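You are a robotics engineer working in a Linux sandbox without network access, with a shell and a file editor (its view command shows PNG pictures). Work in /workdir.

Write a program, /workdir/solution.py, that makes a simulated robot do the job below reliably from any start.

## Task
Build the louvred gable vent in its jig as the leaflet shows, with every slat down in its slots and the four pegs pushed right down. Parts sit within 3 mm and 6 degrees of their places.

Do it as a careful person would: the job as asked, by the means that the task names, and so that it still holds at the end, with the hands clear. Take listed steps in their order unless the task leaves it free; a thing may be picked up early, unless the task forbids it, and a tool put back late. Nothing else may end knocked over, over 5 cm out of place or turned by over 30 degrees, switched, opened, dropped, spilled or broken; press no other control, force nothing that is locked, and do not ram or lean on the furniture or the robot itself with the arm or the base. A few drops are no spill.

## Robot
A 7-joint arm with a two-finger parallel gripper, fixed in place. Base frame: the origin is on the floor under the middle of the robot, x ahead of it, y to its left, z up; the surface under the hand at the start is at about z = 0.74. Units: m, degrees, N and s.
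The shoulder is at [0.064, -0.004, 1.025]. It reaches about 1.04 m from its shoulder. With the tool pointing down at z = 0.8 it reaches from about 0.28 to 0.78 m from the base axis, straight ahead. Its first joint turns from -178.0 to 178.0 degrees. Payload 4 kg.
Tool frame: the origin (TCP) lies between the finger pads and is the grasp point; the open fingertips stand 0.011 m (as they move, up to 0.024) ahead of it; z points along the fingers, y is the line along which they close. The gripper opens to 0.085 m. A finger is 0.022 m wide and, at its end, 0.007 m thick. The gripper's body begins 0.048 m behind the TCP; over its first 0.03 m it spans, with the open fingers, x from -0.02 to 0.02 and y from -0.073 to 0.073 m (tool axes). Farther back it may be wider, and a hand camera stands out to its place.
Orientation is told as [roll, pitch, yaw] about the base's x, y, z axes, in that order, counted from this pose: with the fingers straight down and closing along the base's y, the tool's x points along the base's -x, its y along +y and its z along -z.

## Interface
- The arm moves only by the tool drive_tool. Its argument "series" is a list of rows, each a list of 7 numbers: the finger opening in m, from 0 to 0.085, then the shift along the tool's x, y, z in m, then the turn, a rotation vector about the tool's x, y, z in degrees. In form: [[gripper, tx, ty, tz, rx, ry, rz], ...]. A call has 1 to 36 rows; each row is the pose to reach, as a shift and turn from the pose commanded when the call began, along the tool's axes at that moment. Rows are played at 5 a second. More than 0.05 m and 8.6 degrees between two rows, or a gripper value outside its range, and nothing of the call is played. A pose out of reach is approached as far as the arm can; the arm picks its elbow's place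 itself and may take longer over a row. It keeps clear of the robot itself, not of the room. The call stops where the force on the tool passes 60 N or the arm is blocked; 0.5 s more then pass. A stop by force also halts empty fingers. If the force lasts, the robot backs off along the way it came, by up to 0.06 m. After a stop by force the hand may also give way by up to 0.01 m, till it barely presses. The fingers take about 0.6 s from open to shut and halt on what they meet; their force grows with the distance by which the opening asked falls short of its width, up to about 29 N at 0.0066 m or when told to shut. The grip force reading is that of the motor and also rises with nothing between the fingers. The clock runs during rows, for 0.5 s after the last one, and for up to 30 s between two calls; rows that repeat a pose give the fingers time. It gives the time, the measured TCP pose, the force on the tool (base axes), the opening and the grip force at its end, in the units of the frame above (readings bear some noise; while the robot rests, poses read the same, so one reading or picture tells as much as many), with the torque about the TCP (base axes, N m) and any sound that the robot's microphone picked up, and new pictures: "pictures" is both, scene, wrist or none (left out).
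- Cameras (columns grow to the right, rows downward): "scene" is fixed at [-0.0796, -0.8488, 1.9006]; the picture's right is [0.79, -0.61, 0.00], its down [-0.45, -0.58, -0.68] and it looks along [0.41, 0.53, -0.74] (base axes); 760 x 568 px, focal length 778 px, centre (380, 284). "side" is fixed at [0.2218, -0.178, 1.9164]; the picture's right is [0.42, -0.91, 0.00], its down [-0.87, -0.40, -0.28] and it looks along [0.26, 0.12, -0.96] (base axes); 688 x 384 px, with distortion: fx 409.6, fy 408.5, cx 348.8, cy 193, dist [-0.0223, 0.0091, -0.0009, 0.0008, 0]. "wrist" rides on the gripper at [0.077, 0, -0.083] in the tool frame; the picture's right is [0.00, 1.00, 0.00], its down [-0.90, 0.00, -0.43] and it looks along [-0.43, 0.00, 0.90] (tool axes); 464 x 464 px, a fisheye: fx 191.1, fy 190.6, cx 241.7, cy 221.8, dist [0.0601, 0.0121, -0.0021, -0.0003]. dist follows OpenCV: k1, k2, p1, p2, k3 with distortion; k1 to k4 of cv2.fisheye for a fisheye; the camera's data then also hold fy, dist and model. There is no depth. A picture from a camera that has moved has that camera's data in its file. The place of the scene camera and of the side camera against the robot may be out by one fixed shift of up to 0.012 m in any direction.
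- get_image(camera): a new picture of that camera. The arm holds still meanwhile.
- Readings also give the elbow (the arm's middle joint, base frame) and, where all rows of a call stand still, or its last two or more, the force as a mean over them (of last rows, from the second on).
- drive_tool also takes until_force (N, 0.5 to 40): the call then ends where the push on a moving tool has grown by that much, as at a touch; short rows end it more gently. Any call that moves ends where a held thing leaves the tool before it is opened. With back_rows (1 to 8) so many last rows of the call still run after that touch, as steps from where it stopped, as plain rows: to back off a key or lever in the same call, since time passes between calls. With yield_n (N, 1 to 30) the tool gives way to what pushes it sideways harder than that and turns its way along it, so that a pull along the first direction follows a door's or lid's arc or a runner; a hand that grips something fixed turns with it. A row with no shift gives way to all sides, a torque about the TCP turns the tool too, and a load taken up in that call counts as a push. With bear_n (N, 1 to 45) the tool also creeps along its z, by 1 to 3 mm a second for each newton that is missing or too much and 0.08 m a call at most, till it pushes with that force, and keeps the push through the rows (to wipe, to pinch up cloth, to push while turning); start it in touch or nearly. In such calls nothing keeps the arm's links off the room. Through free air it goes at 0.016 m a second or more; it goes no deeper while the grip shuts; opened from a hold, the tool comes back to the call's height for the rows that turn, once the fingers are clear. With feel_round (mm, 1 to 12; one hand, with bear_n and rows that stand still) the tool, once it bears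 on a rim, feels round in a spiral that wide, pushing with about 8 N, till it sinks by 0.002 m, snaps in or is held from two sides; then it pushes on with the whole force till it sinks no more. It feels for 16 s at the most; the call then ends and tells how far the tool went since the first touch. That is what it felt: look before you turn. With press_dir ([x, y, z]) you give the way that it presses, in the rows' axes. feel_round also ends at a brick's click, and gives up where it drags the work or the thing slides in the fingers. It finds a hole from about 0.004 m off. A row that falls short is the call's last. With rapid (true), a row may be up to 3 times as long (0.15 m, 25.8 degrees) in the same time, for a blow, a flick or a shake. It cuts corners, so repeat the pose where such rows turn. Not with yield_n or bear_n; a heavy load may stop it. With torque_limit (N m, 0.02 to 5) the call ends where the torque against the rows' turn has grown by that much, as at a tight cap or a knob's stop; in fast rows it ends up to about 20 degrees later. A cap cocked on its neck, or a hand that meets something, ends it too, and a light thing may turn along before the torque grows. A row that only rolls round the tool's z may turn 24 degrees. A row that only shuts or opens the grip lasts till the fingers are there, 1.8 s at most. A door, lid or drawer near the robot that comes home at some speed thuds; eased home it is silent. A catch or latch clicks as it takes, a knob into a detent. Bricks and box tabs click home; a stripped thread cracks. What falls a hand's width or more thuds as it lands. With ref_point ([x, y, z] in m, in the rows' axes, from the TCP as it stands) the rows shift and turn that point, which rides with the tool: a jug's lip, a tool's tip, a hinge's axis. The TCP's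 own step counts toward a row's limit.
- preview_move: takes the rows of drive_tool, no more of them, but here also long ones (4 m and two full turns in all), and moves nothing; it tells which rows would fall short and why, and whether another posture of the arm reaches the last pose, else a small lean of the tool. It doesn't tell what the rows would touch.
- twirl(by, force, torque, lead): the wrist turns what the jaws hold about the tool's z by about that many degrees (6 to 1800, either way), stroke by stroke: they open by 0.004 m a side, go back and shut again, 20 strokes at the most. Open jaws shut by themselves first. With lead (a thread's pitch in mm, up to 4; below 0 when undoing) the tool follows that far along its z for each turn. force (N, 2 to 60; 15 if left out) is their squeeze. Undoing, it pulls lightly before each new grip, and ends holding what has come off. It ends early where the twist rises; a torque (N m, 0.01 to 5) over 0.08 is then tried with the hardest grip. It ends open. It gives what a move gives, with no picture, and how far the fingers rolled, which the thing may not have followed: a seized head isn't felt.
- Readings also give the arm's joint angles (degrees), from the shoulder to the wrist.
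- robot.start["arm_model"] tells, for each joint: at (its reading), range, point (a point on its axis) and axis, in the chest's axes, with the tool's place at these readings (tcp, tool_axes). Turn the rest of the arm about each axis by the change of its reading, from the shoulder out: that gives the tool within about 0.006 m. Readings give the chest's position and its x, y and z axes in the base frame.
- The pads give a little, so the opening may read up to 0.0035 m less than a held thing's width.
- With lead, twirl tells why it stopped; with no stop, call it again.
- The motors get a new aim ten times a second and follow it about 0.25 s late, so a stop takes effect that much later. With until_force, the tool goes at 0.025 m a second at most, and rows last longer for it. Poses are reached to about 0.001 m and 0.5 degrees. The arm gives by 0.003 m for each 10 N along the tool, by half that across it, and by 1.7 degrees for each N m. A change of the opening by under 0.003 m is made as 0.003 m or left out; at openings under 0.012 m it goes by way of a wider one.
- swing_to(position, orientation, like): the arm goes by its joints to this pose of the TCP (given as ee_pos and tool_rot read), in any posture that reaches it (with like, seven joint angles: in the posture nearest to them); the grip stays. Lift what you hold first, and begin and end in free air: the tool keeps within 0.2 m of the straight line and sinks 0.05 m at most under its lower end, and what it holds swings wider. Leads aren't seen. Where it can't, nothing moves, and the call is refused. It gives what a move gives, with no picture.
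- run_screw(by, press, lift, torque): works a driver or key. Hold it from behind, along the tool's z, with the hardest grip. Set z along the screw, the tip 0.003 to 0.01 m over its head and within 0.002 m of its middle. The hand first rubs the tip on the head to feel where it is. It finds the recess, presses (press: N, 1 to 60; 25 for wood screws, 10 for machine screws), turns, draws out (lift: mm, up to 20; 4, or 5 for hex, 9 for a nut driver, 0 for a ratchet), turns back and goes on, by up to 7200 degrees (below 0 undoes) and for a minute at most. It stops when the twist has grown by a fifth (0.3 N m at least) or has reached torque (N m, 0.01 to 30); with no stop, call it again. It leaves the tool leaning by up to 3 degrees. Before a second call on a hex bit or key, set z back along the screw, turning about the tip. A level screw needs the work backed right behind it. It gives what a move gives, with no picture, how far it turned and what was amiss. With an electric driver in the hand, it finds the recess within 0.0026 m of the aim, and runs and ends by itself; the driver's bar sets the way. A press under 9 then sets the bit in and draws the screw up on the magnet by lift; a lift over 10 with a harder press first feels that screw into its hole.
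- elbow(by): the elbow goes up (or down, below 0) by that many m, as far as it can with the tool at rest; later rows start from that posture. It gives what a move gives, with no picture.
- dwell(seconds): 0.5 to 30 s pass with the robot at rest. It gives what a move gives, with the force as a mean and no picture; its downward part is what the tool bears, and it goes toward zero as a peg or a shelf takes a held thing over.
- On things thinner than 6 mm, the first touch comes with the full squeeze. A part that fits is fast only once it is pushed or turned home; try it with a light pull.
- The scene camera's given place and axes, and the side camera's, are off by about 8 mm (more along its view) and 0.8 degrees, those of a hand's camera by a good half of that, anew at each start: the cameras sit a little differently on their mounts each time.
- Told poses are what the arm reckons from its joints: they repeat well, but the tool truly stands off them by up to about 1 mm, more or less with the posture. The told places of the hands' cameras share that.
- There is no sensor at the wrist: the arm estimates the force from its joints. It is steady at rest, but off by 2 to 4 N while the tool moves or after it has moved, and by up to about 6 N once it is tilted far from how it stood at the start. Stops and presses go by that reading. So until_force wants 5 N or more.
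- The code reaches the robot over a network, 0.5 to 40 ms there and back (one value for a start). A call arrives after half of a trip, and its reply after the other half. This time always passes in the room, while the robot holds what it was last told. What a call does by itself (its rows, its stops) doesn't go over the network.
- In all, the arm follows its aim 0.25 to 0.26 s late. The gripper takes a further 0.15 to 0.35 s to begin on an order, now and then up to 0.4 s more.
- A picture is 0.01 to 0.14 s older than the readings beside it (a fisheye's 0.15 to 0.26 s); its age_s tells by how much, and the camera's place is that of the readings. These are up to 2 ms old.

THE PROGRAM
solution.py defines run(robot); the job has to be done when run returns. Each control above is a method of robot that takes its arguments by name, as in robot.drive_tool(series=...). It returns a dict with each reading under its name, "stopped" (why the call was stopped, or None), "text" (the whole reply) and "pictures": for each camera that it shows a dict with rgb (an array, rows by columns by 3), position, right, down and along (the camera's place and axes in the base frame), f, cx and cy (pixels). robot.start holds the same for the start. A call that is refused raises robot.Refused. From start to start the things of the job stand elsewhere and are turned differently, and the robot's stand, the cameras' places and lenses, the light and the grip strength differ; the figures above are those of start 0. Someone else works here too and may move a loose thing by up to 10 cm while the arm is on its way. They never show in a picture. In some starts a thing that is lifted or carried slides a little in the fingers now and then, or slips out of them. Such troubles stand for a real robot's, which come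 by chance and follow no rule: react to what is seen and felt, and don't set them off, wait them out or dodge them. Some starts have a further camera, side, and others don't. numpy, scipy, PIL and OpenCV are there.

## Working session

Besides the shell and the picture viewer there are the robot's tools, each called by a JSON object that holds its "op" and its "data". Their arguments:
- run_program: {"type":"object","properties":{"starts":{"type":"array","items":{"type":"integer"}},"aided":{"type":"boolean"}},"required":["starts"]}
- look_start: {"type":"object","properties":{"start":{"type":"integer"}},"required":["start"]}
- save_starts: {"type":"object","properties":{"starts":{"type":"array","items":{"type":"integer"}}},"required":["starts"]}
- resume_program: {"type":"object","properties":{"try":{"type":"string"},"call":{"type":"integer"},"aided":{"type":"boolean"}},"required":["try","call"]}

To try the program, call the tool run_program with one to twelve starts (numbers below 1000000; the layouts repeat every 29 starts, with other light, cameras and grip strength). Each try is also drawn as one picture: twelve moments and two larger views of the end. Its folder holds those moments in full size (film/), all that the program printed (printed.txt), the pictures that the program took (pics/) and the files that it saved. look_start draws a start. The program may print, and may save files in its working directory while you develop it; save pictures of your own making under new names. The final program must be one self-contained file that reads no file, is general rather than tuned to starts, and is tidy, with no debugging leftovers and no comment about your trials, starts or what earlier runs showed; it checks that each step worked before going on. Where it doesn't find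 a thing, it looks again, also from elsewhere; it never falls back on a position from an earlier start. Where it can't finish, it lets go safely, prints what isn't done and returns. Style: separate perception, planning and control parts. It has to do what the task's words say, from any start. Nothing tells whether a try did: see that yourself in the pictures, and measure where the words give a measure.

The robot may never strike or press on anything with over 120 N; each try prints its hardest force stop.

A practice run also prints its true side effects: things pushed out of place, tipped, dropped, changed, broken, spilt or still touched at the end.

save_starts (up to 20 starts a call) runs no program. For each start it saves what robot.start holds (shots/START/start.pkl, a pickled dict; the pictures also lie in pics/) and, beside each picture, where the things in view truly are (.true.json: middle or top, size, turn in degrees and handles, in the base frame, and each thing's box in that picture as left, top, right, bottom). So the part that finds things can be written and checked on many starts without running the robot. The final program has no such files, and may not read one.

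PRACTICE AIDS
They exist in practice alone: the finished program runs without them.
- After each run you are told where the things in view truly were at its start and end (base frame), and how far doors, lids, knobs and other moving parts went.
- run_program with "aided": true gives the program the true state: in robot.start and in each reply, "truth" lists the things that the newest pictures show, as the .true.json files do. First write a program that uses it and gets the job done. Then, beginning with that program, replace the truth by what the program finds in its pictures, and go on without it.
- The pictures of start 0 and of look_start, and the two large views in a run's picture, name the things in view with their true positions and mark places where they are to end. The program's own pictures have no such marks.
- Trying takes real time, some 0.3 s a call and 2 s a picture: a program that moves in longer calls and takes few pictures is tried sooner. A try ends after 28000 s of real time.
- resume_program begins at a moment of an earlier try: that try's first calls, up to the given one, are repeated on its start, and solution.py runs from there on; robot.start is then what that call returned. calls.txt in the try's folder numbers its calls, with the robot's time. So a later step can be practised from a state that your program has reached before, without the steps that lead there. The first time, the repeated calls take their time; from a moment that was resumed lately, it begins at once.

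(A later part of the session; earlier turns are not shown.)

View /workdir/v/a.png

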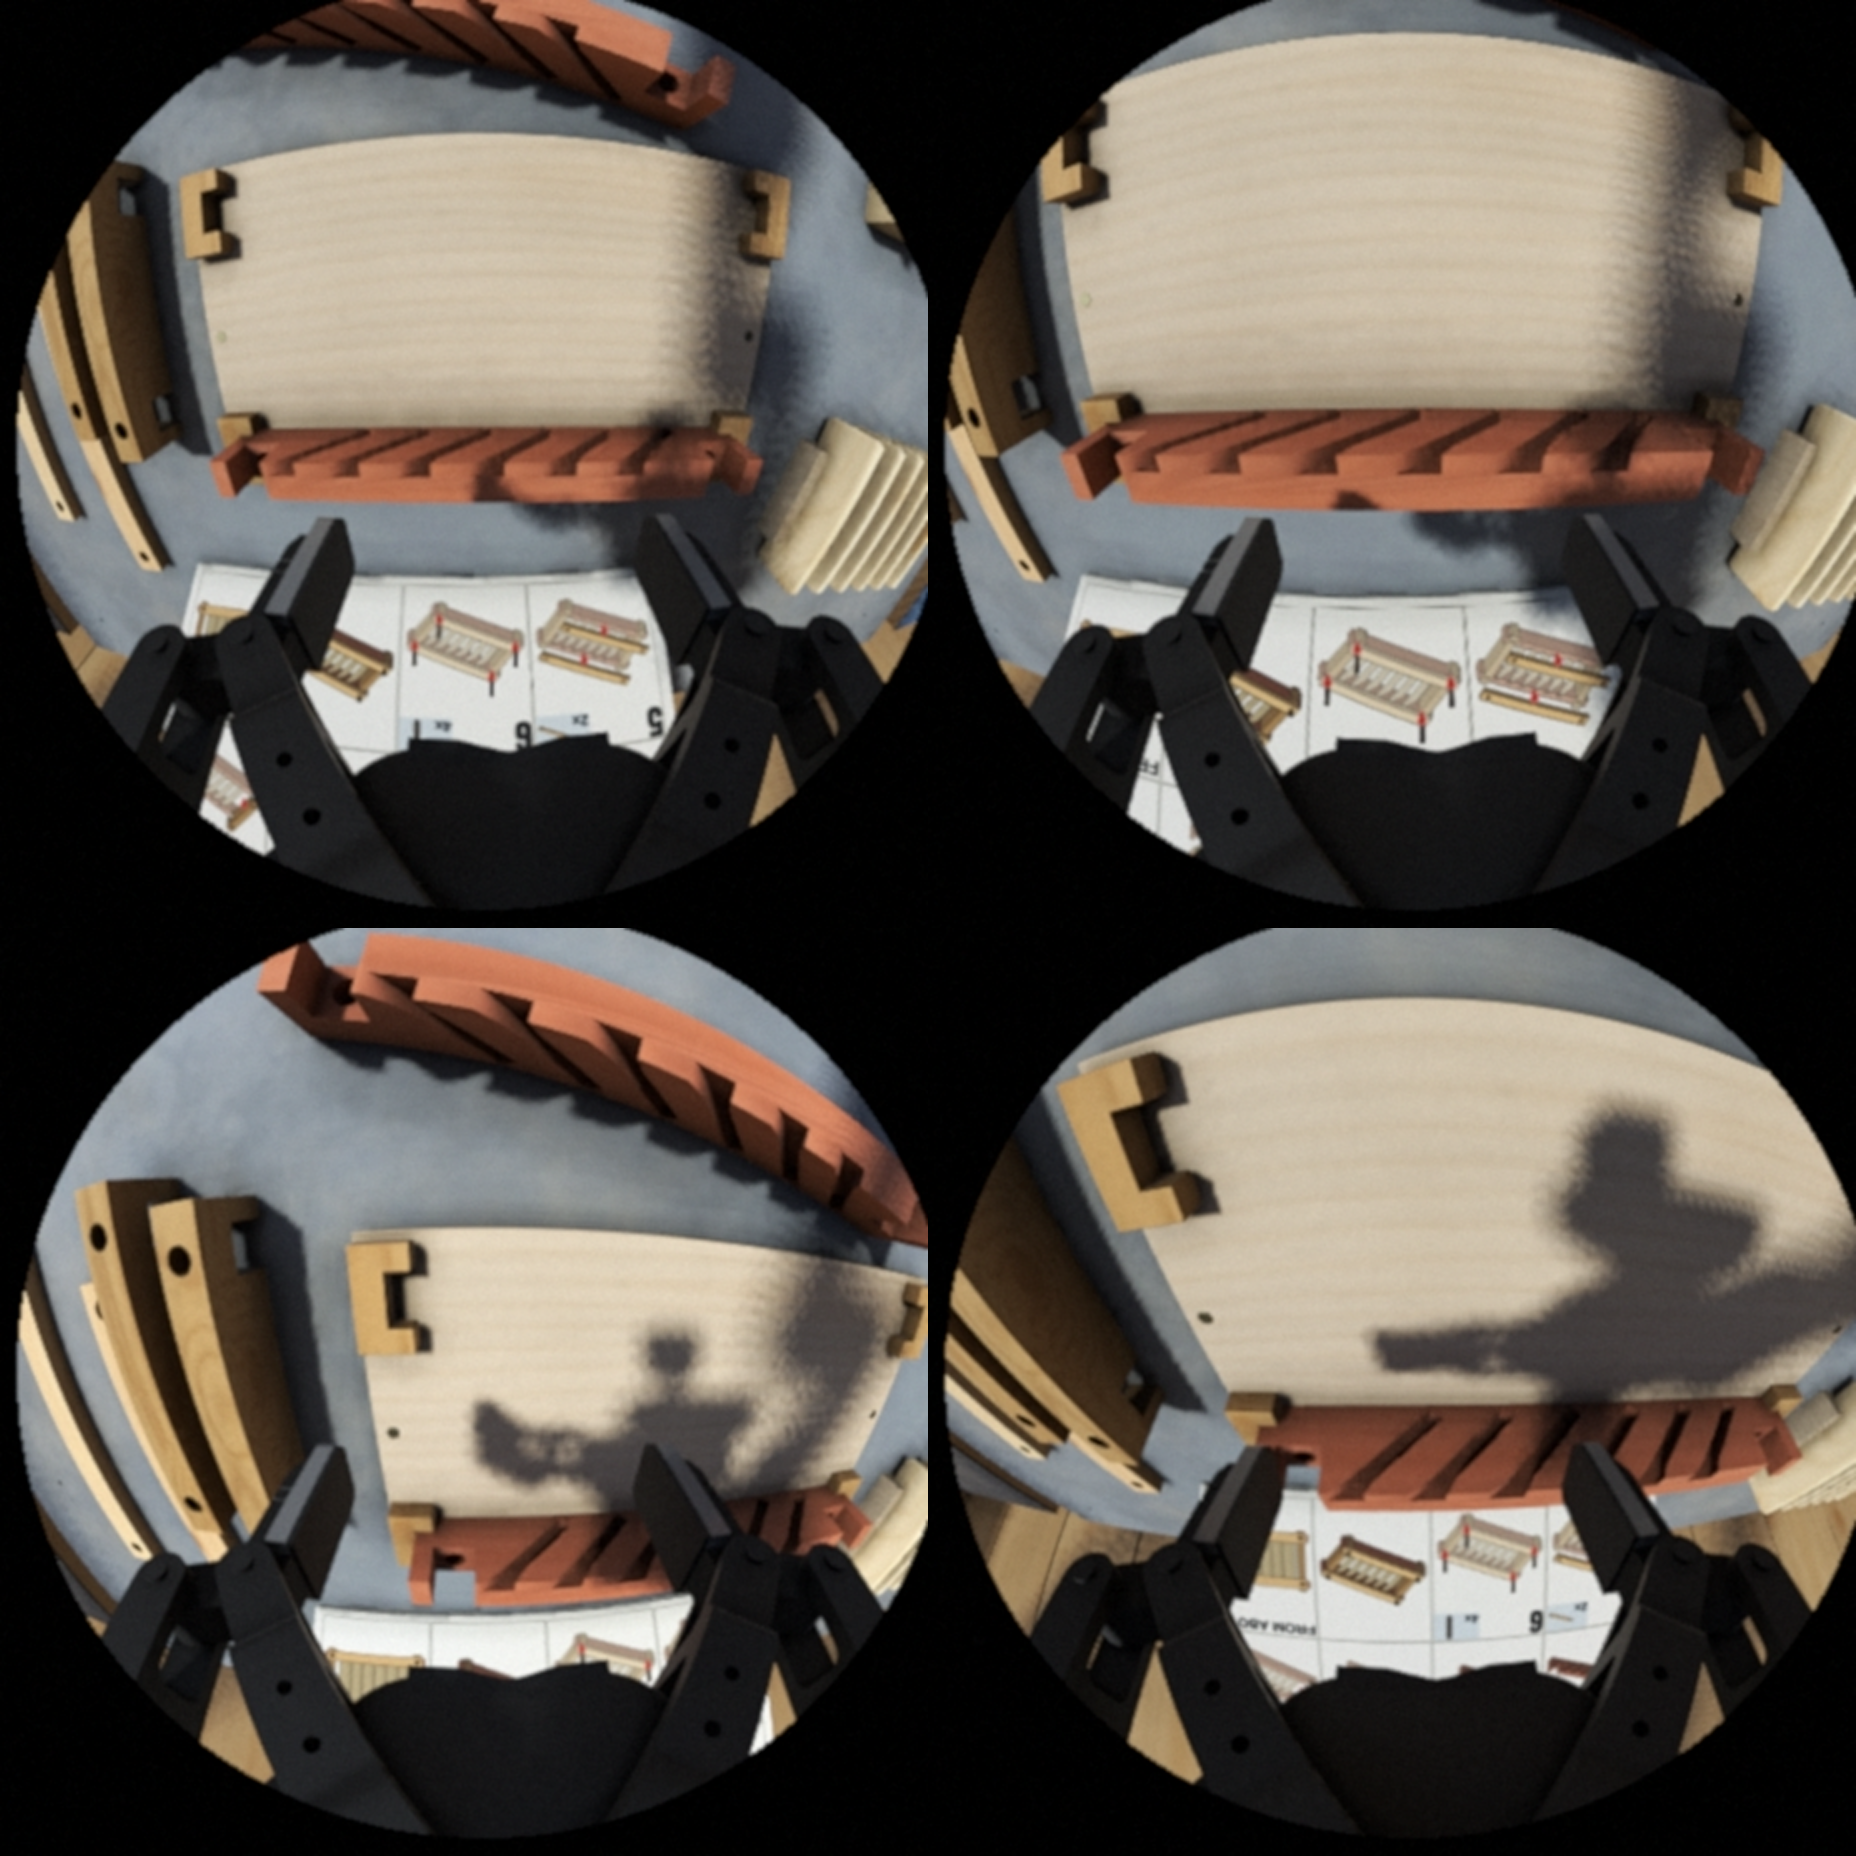

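```bash
cd /workdir; cat > dev/kin.py <<'E'
import numpy as np
from scipy.spatial.transform import Rotation as Rot
DOWN=np.diag([-1.,1,-1])
def rv(w):
    w=np.asarray(w,float); a=np.linalg.norm(w)
    if a<1e-12: return np.eye(3)
    x,y,z=w/a; K=np.array([[0,-z,y],[z,0,-x],[-y,x,0]])
    return np.eye(3)+np.sin(a)*K+(1-np.cos(a))*K@K
def pose(p=(0,0,0),R=None):
    T=np.eye(4); T[:3,3]=p
    if R is not None: T[:3,:3]=R
    return T
def rot_of(rpy): return Rot.from_euler('xyz',rpy,degrees=True).as_matrix()@DOWN
def rpy_of(R): return Rot.from_matrix(R@DOWN).as_euler('xyz',degrees=True)
class Kin:
    def __init__(s,start):
        m=start['arm_model']; c=np.array(start['chest position'])
        s.at=np.array(m['at']); s.lim=np.array(m['range']); s.pt=np.array(m['point'])+c
        s.ax=np.array(m['axis']); s.ax/=np.linalg.norm(s.ax,axis=1)[:,None]
        s.M=pose(np.array(m['tcp'])+c,Rot.from_matrix(np.array(m['tool_axes']).T).as_matrix())
    def fk(s,q):
        T=np.eye(4); P=[];A=[]
        for a,p,d in zip(s.ax,s.pt,np.radians(np.asarray(q)-s.at)):
            P.append(T[:3,:3]@p+T[:3,3]); A.append(T[:3,:3]@a)
            R=rv(a*d); T=T@pose(p-R@p,R)
        return T@s.M,np.array(P),np.array(A)
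    def ik(s,T,q3=0):
        az=np.degrees(np.arctan2(T[1,3],T[0,3]-0.06))
        q=np.array([az,35,q3,90,0,55,0.]); 
        F=s.fk(q)[0]; 
        q[6]=-np.degrees(np.arctan2(F[:3,1]@T[:3,0],F[:3,0]@T[:3,0]))
        free=[0,1,3,4,5,6]
        for i in range(60):
            F,P,A=s.fk(q)
            e=np.r_[T[:3,3]-F[:3,3],0.3*Rot.from_matrix(T[:3,:3]@F[:3,:3].T).as_rotvec()]
            if np.linalg.norm(e)<2e-4: break
            J=np.vstack([np.cross(A,F[:3,3]-P).T,0.3*A.T])[:,free]
            d=np.degrees(np.linalg.solve(J.T@J+1e-4*np.eye(6),J.T@e))
            q[free]+=d*min(1,20/np.abs(d).max())
        q=(q+180)%360-180
        return q,np.linalg.norm(e)
E
cat > solution.py <<'E'
import sys,pickle,time; sys.path.insert(0,'/workdir/dev')
from kin import *
def run(robot):
    K=Kin(robot.start); log=[]
    def view(cam,tgt,yaw,tag):
        # place the camera at cam; tool pitched so that the camera looks along to tgt
        cam=np.array(cam,float)
        R=rot_of((0,tgt,yaw)); p=cam-R@np.array([0.077,0,-0.083])
        q,e=K.ik(pose(p,R))
        if e>1e-3 or (q<K.lim[:,0]).any() or (q>K.lim[:,1]).any(): print('skip',tag,q.round(),e); return
        try: r=robot.swing_to(position=[float(x) for x in p],orientation=[float(x) for x in rpy_of(R)],like=[float(x) for x in q])
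        except robot.Refused as ex: print('refused',ex); return
        print(tag,p.round(4),r['ee_pos'],r['tool_rot'],q.round(),r['joint angles'],r['clock'],r['stopped'],(K.fk(r['joint angles'])[0][:3,3]-r['ee_pos']).round(4))
        r=robot.drive_tool(series=[[0.085,0,0,0,0,0,0]],pictures='wrist')
        log.append(dict(tag=tag,pic=r['pictures']['wrist'],p=r['ee_pos'],rot=r['tool_rot'],q=r['joint angles'],truth=r.get('truth'),opening=r['opening']))
    for i,(cam,pitch,yaw) in enumerate([
      ((0.53,0.1,1.05),0,-90),((0.53,0.12,0.96),0,-90),((0.50,0.0,0.94),0,-90),((0.50,-0.10,0.94),0,-90),((0.6,0.1,0.94),0,-90),((0.6,-0.0,0.94),0,-90),((0.6,-0.1,0.94),0,-90),
      ((0.62,-0.12,0.94),0,180),((0.62,0.06,0.94),0,180),((0.48,0.1,0.94),0,180),((0.48,-0.03,0.94),0,180),((0.48,-0.16,0.94),0,180),
      ((0.53,-0.15,0.94),0,90),((0.6,-0.15,0.94),0,90),((0.6,0.0,0.94),0,90),((0.45,0.0,0.94),0,90),((0.45,-0.15,0.94),0,90),
      ((0.5,-0.3,0.94),0,90),((0.5,-0.45,0.94),0,90),((0.58,-0.3,0.94),0,180),((0.62,-0.43,0.94),0,180),((0.5,-0.22,0.94),0,-90),((0.5,-0.38,0.94),0,-90),
      ((0.45,-0.1,1.0),0,-90),((0.5,0.04,0.9),-15,-35),((0.5,-0.06,0.9),-15,-35),((0.5,0.12,0.9),-15,-35),
      ((0.5,0.2,1.0),0,-90),((0.42,0.42,0.98),0,-90),((0.5,0.33,0.98),0,180),((0.72,0.33,0.95),0,180),((0.66,0.4,0.95),0,-90),((0.66,0.22,0.95),0,90),((0.42,0.24,0.98),0,90)]):
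        view(cam,pitch,yaw,i)
    pickle.dump(log,open('log.pkl','wb'))
E
```

```text
(no output)
```

{"op": "run_program", "data": {"starts": [0], "aided": true}}

```text
start 0: the program ran to its end; ended at 119 s after 68 calls; force stops 0; side effects: none; picture: runs/004_start0/film.png
truly, at the start (base frame, m): front jamb middle [0.36, -0.07, 0.765], turned -104.0 degrees; louvre slat middle [0.692, 0.416, 0.776], turned -100.0 degrees; louvre slat middle [0.686, 0.381, 0.776], turned -100.0 degrees; louvre slat middle [0.68, 0.345, 0.776], turned -100.0 degrees; louvre slat middle [0.673, 0.31, 0.776], turned -100.0 degrees; louvre slat middle [0.667, 0.274, 0.776], turned -100.0 degrees; louvre slat middle [0.66, 0.239, 0.776], turned -100.0 degrees; notched rail middle [0.507, -0.278, 0.765], turned 179.0 degrees; notched rail middle [0.49, -0.325, 0.765], turned 0.0 degrees; cover strip middle [0.595, -0.378, 0.747], turned -178.0 degrees; cover strip middle [0.543, -0.486, 0.747], turned 0.0 degrees; tall peg middle [0.422, 0.382, 0.79], turned -93.0 degrees; tall peg middle [0.42, 0.346, 0.79], turned -93.0 degrees; tall peg middle [0.418, 0.31, 0.79], turned -93.0 degrees; tall peg middle [0.416, 0.274, 0.79], turned -93.0 degrees; narrow peg block middle [0.419, 0.328, 0.756], turned -93.0 degrees
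truly, at the end (base frame, m): front jamb middle [0.36, -0.07, 0.765], turned -104.0 degrees; louvre slat middle [0.692, 0.416, 0.776], turned -100.0 degrees; louvre slat middle [0.686, 0.381, 0.776], turned -100.0 degrees; louvre slat middle [0.68, 0.345, 0.776], turned -100.0 degrees; louvre slat middle [0.673, 0.31, 0.776], turned -100.0 degrees; louvre slat middle [0.667, 0.274, 0.776], turned -100.0 degrees; louvre slat middle [0.66, 0.239, 0.776], turned -100.0 degrees; notched rail middle [0.507, -0.278, 0.765], turned 179.0 degrees; notched rail middle [0.49, -0.325, 0.765], turned 0.0 degrees; cover strip middle [0.595, -0.378, 0.747], turned -178.0 degrees; cover strip middle [0.543, -0.486, 0.747], turned 0.0 degrees; tall peg middle [0.422, 0.382, 0.79], turned -93.0 degrees; tall peg middle [0.42, 0.346, 0.79], turned -93.0 degrees; tall peg middle [0.418, 0.31, 0.79], turned -93.0 degrees; tall peg middle [0.416, 0.274, 0.79], turned -93.0 degrees; narrow peg block middle [0.419, 0.328, 0.756], turned -93.0 degrees
 52.   0.  72.  42.] [-41.7, 55.6, 0.3, 52.3, -0.4, 72.1, 41.8] 63.5 None [-0.      0.0006 -0.0003]
21 [ 0.5   -0.297  0.857] [0.4997, -0.2967, 0.8572] [0.2, 0.0, -90.2] [-34.  40.   0.  84.   0.  55. 124.] [-34.8, 40.2, -1.1, 84.7, 0.7, 54.9, 123.5] 69.0 None [ 0.0004  0.0006 -0.0002]
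22 [ 0.5   -0.457  0.857] [0.5004, -0.4568, 0.8568] [0.2, 0.1, -90.2] [-46.  54.   0.  56.   0.  70. 136.] [-46.4, 53.6, -0.3, 56.5, 0.1, 69.8, 136.0] 71.7 None [-0.0003 -0.0003  0.0002]
23 [ 0.45  -0.177  0.917] [0.4498, -0.1768, 0.9173] [0.3, -0.1, -90.2] [-25.  24.   0. 101.   0.  55. 115.] [-26.1, 24.0, -2.1, 101.5, 1.1, 54.2, 113.4] 75.1 None [ 0.0002 -0.0005  0.0001]
24 [ 0.5785 -0.015   0.8398] [0.5786, -0.0149, 0.839] [-0.2, -14.8, -34.9] [  4.  35.   0. 102.  18.  32. 127.] [4.4, 35.1, 0.9, 102.2, 16.7, 32.3, 128.0] 77.9 None [-0.0003 -0.     -0.0004]
25 [ 0.5785 -0.115   0.8398] [0.5787, -0.115, 0.8395] [-0.1, -14.8, -35.1] [ -9.  35.   0. 102.  13.  30. 143.] [-9.7, 35.5, -1.2, 101.2, 14.3, 30.8, 142.2] 80.1 None [ 0.0001 -0.0007 -0.    ]
26 [0.5785 0.065  0.8398] [0.5783, 0.0654, 0.8399] [-0.1, -14.8, -34.9] [ 14.  36.   0. 100.  20.  36. 116.] [12.7, 36.2, -1.4, 99.7, 20.6, 36.0, 115.4] 82.9 None [ 0.      0.0002 -0.0003]
27 [0.5   0.123 0.917] [0.4995, 0.123, 0.9169] [0.2, 0.0, -90.0] [15. 27.  0. 96.  0. 57. 75.] [14.9, 27.2, -0.9, 96.1, 0.5, 56.5, 74.1] 86.4 None [-0.0004  0.0001  0.0002]
28 [0.42  0.343 0.897] [0.4197, 0.3428, 0.8967] [0.1, -0.1, -90.0] [43. 34.  0. 89.  0. 57. 47.] [42.2, 33.6, -2.1, 89.1, 1.5, 57.4, 45.3] 89.3 None [-0.0001 -0.0004 -0.0004]
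29 [0.423 0.33  0.897] [0.4231, 0.3298, 0.8971] [-0.2, 0.0, 179.9] [ 42.  33.   0.  90.   0.  57. -42.] [42.0, 32.7, 0.1, 90.6, -0.2, 56.6, -42.0] 95.1 None [ 0.0005 -0.0007 -0.0003]
30 [0.643 0.33  0.867] [0.6435, 0.3297, 0.8668] [-0.2, -0.1, 179.8] [ 29.  59.   0.  42.   0.  78. -29.] [29.6, 59.3, 1.0, 42.2, -1.1, 78.4, -29.0] 98.7 None [0.     0.0003 0.0005]
31 [0.66  0.323 0.867] [0.6602, 0.3227, 0.8672] [0.1, -0.1, -90.2] [28. 62.  0. 37.  0. 81. 62.] [27.9, 61.8, -1.0, 36.8, 0.9, 81.4, 61.2] 104.7 None [0.0001 0.0001 0.0002]
32 [0.66  0.297 0.867] [0.6596, 0.2973, 0.867] [0.0, -0.1, 90.2] [  26.   59.    0.   42.    0.   78. -116.] [26.9, 59.1, 2.0, 42.7, -1.8, 78.2, -115.3] 115.0 None [-0.0004  0.0001 -0.0002]
33 [0.42  0.317 0.897] [0.4198, 0.3176, 0.8977] [-0.2, -0.1, 90.3] [  41.   32.    0.   93.    0.   56. -131.] [43.0, 31.3, 2.6, 92.9, -1.6, 55.6, -129.5] 118.7 None [0.0002 0.0002 0.0003]
```

```bash
cd /workdir; cat > dev/mont.py <<'E'
import pickle,cv2,numpy as np,sys
def grid(ims,n):
    ims=list(ims)
    while len(ims)%n: ims.append(ims[0]*0)
    return np.vstack([np.hstack(ims[i:i+n]) for i in range(0,len(ims),n)])
if __name__=='__main__':
    L=pickle.load(open(sys.argv[1],'rb')); sc=float(sys.argv[2]); n=int(sys.argv[3]); idx=[int(a) for a in sys.argv[4:]]
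    ims=[]
    for i in idx:
        im=cv2.resize(L[i]['pic']['rgb'][:330,:,::-1],None,fx=sc,fy=sc,interpolation=cv2.INTER_CUBIC); cv2.putText(im,str(i),(5,25),0,0.8,(0,255,255),2); ims.append(im)
    cv2.imwrite('/workdir/v/a.png',grid(ims,n))
E
python3 dev/mont.py runs/004_start0/log.pkl 2 2 4 9 14 17 25 28
```

```text
(no output)
```

View /workdir/v/a.png

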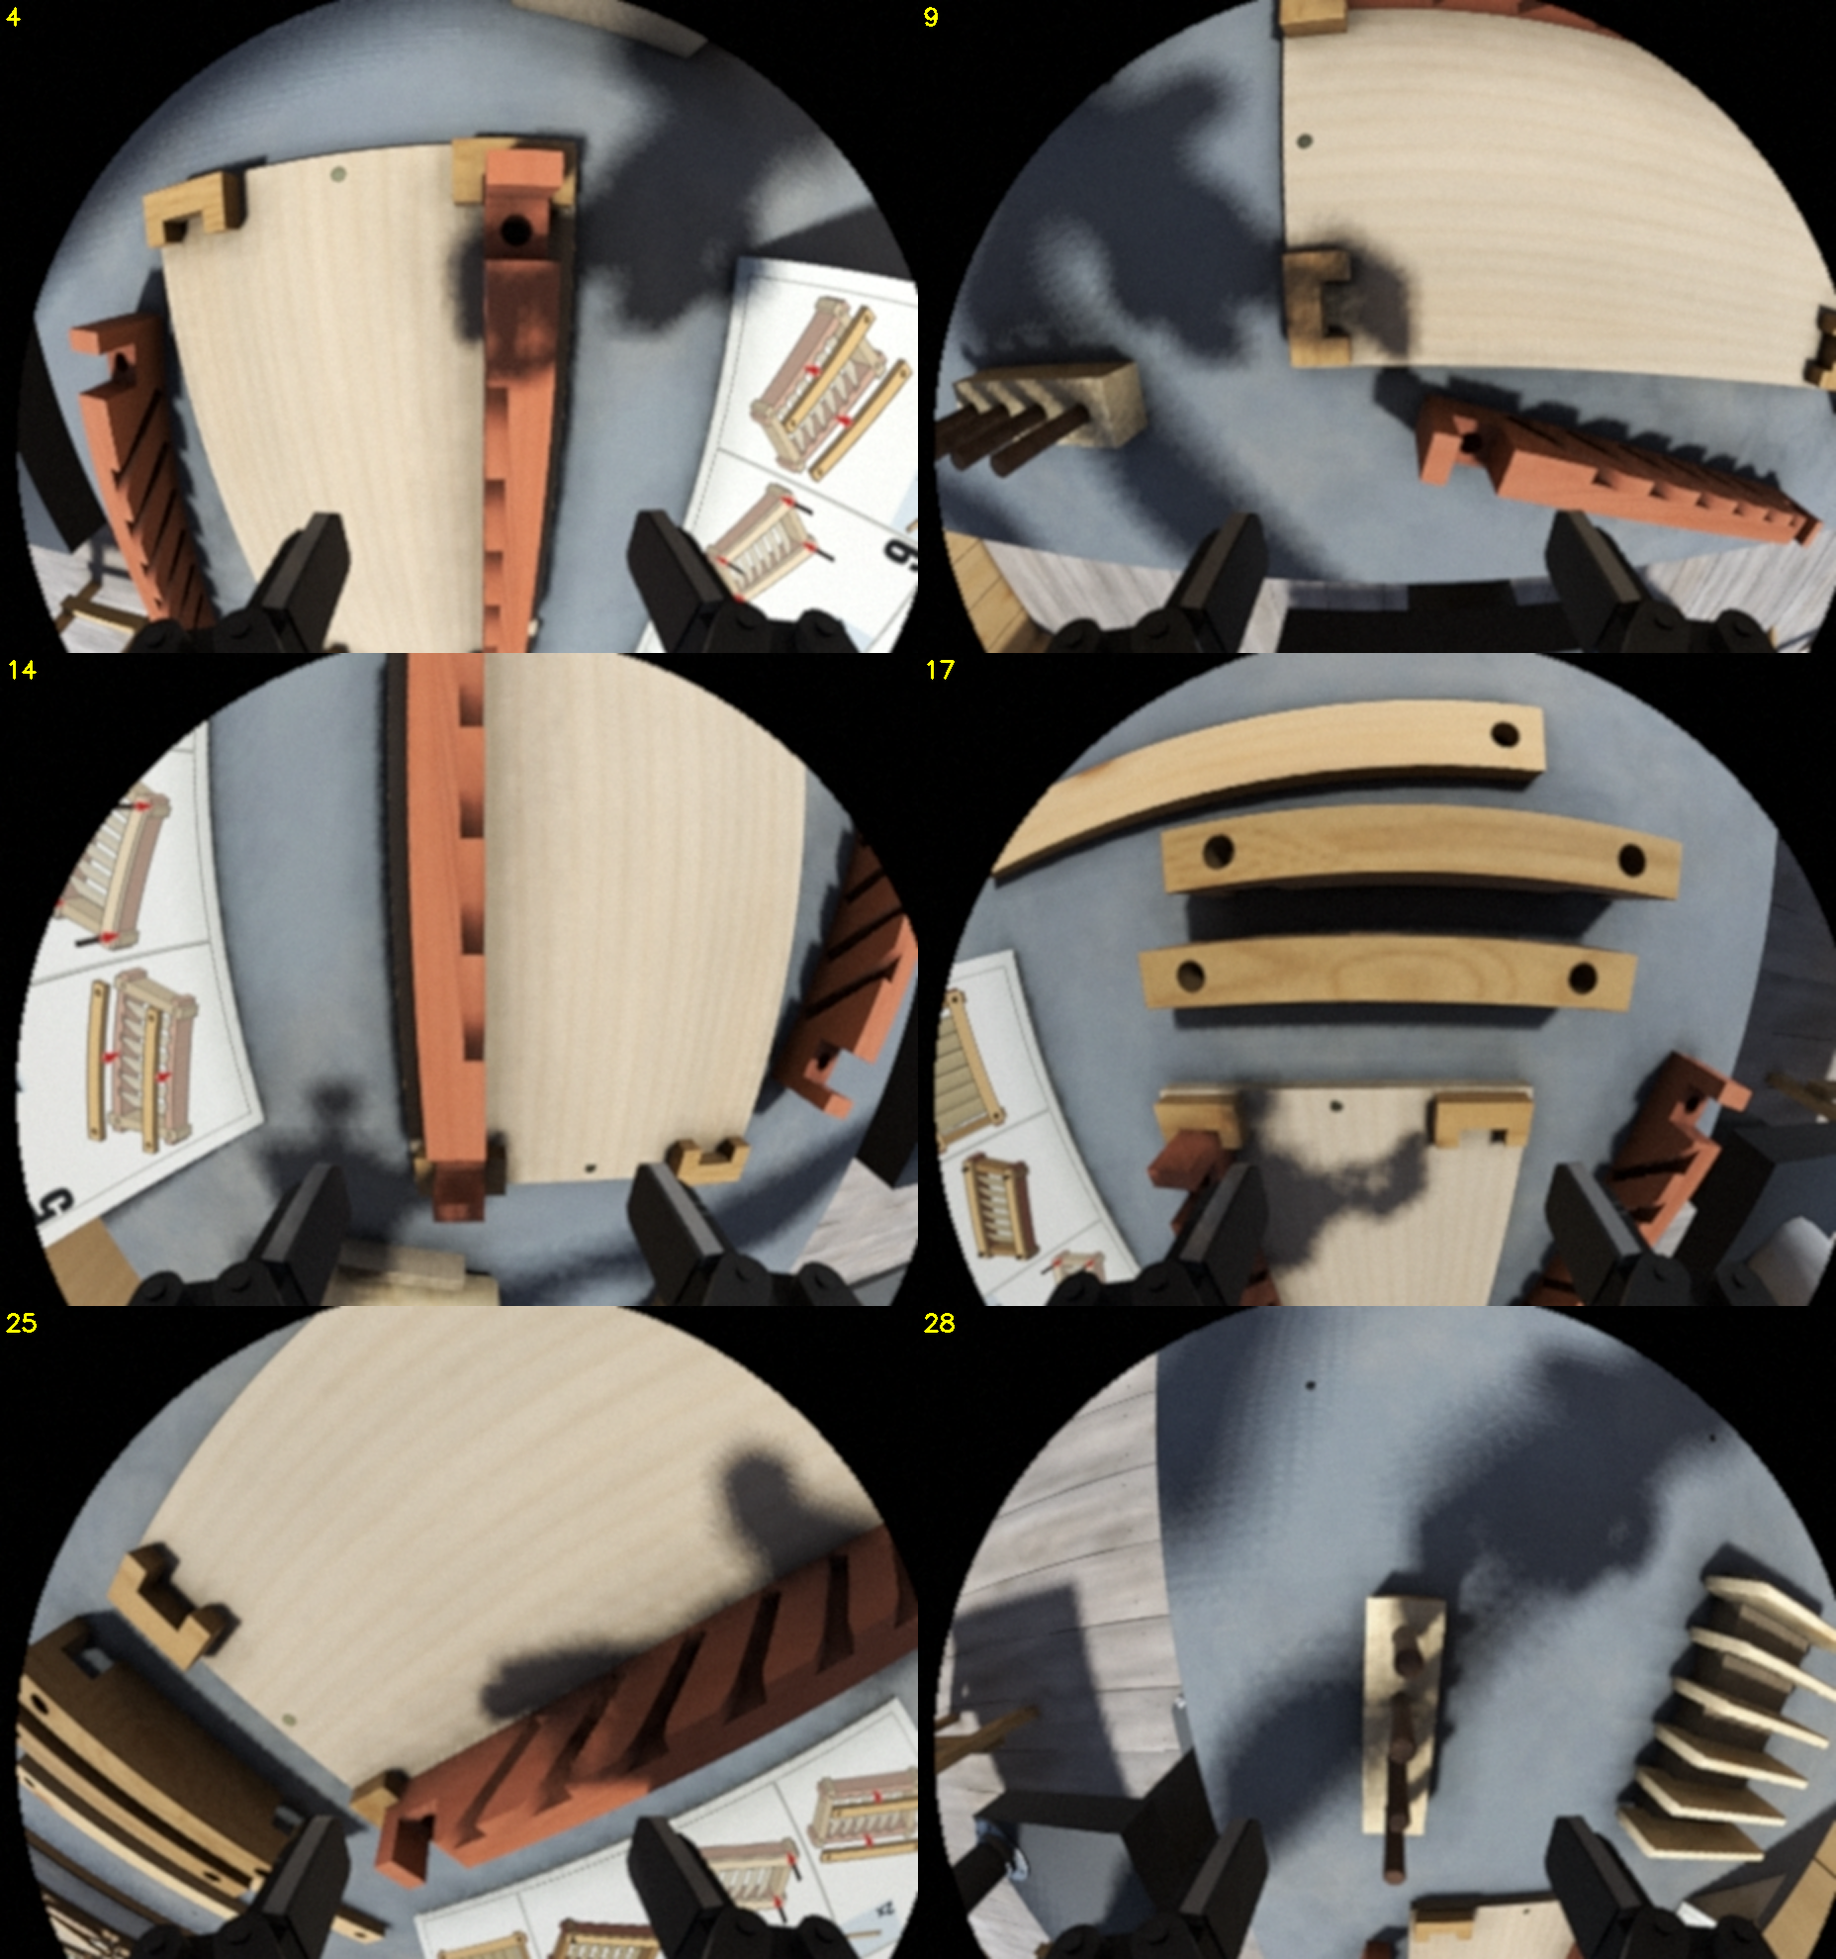

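```bash
cd /workdir; cat > dev/cam0.py <<'E'
import numpy as np,cv2,pickle
from kin import *
def campose(pic):
    R=np.array([pic['right'],pic['down'],pic['along']]).T
    return pose(pic['position'],Rot.from_matrix(R).as_matrix())
def proj(pic,P,D=np.eye(4)):
    T=campose(pic)@D
    X=(P-T[:3,3])@T[:3,:3]
    r=np.hypot(X[...,0],X[...,1])+1e-12; th=np.arctan2(r,X[...,2]); k=pic['dist']; t2=th*th
    d=th*(1+t2*(k[0]+t2*(k[1]+t2*(k[2]+t2*k[3]))))/r
    return np.stack([pic['cx']+pic['f']*X[...,0]*d,pic['cy']+pic['fy']*X[...,1]*d],-1)
def ortho(pic,o,ex,ey,xr,yr,res,D=np.eye(4),grid=10):
    xs=np.arange(xr[0],xr[1],res); ys=np.arange(yr[1],yr[0],-res)
    P=np.array(o)+xs[None,:,None]*np.array(ex)+ys[:,None,None]*np.array(ey)
    uv=proj(pic,P,D).astype(np.float32)
    im=cv2.remap(np.ascontiguousarray(pic['rgb'][:,:,::-1]),uv[...,0],uv[...,1],cv2.INTER_CUBIC)
    im=(255*(im/255.)**0.7).astype(np.uint8)
    if grid:
      for x in range(int(np.ceil(xr[0]*1000/grid))*grid,int(xr[1]*1000),grid):
        for y in range(int(np.ceil(yr[0]*1000/grid))*grid,int(yr[1]*1000),grid):
            cv2.circle(im,(int(round((x/1000-xr[0])/res)),int(round((yr[1]-y/1000)/res))),1,(0,255,0) if x%50 and y%50 else (255,0,0),-1)
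        if x%(2*grid)==0: cv2.putText(im,str(x),(int((x/1000-xr[0])/res)-10,12),0,0.45,(0,255,255),1)
      for y in range(int(np.ceil(yr[0]*1000/grid))*grid,int(yr[1]*1000),grid):
        if y%(2*grid)==0: cv2.putText(im,str(y),(0,int((yr[1]-y/1000)/res)+4),0,0.45,(0,255,255),1)
    return im
E
cat > dev/t1.py <<'E'
from cam0 import *
import sys
L=pickle.load(open('/workdir/runs/004_start0/log.pkl','rb'))
for l in L:
    for t in l['truth'] or []:
        if t['name'] not in ('front jamb','louvre slat','notched rail','cover strip','tall peg'): print(t['name'],t['centre'],t['yaw'],end=';')
# self-calibration from the table/board planes by photo-consistency
from scipy.optimize import least_squares
sift=cv2.SIFT_create(contrastThreshold=0.01)
ims=[ortho(L[i]['pic'],(0.53,-0.03,0.802),(0,-1,0),(1,0,0),(-0.2,0.2),(0.04,0.13),0.00022) for i in (4,5,13)]
ims+=[ortho(L[i]['pic'],(0.53,-0.03,0.767),(0,-1,0),(1,0,0),(-0.2,0.2),(-0.12,-0.02),0.00022) for i in (9,16)]
cv2.imwrite('/workdir/v/a.png',np.vstack(ims))
E
cd dev; python3 t1.py | tr ';' '\n' | sort | uniq -c
```

```text
     27 back jamb [0.612, -0.03, 0.777] -90.0
      4 narrow peg block [0.419, 0.328, 0.756] -93.0
      3 slat block [0.676, 0.327, 0.753] -100.0
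```

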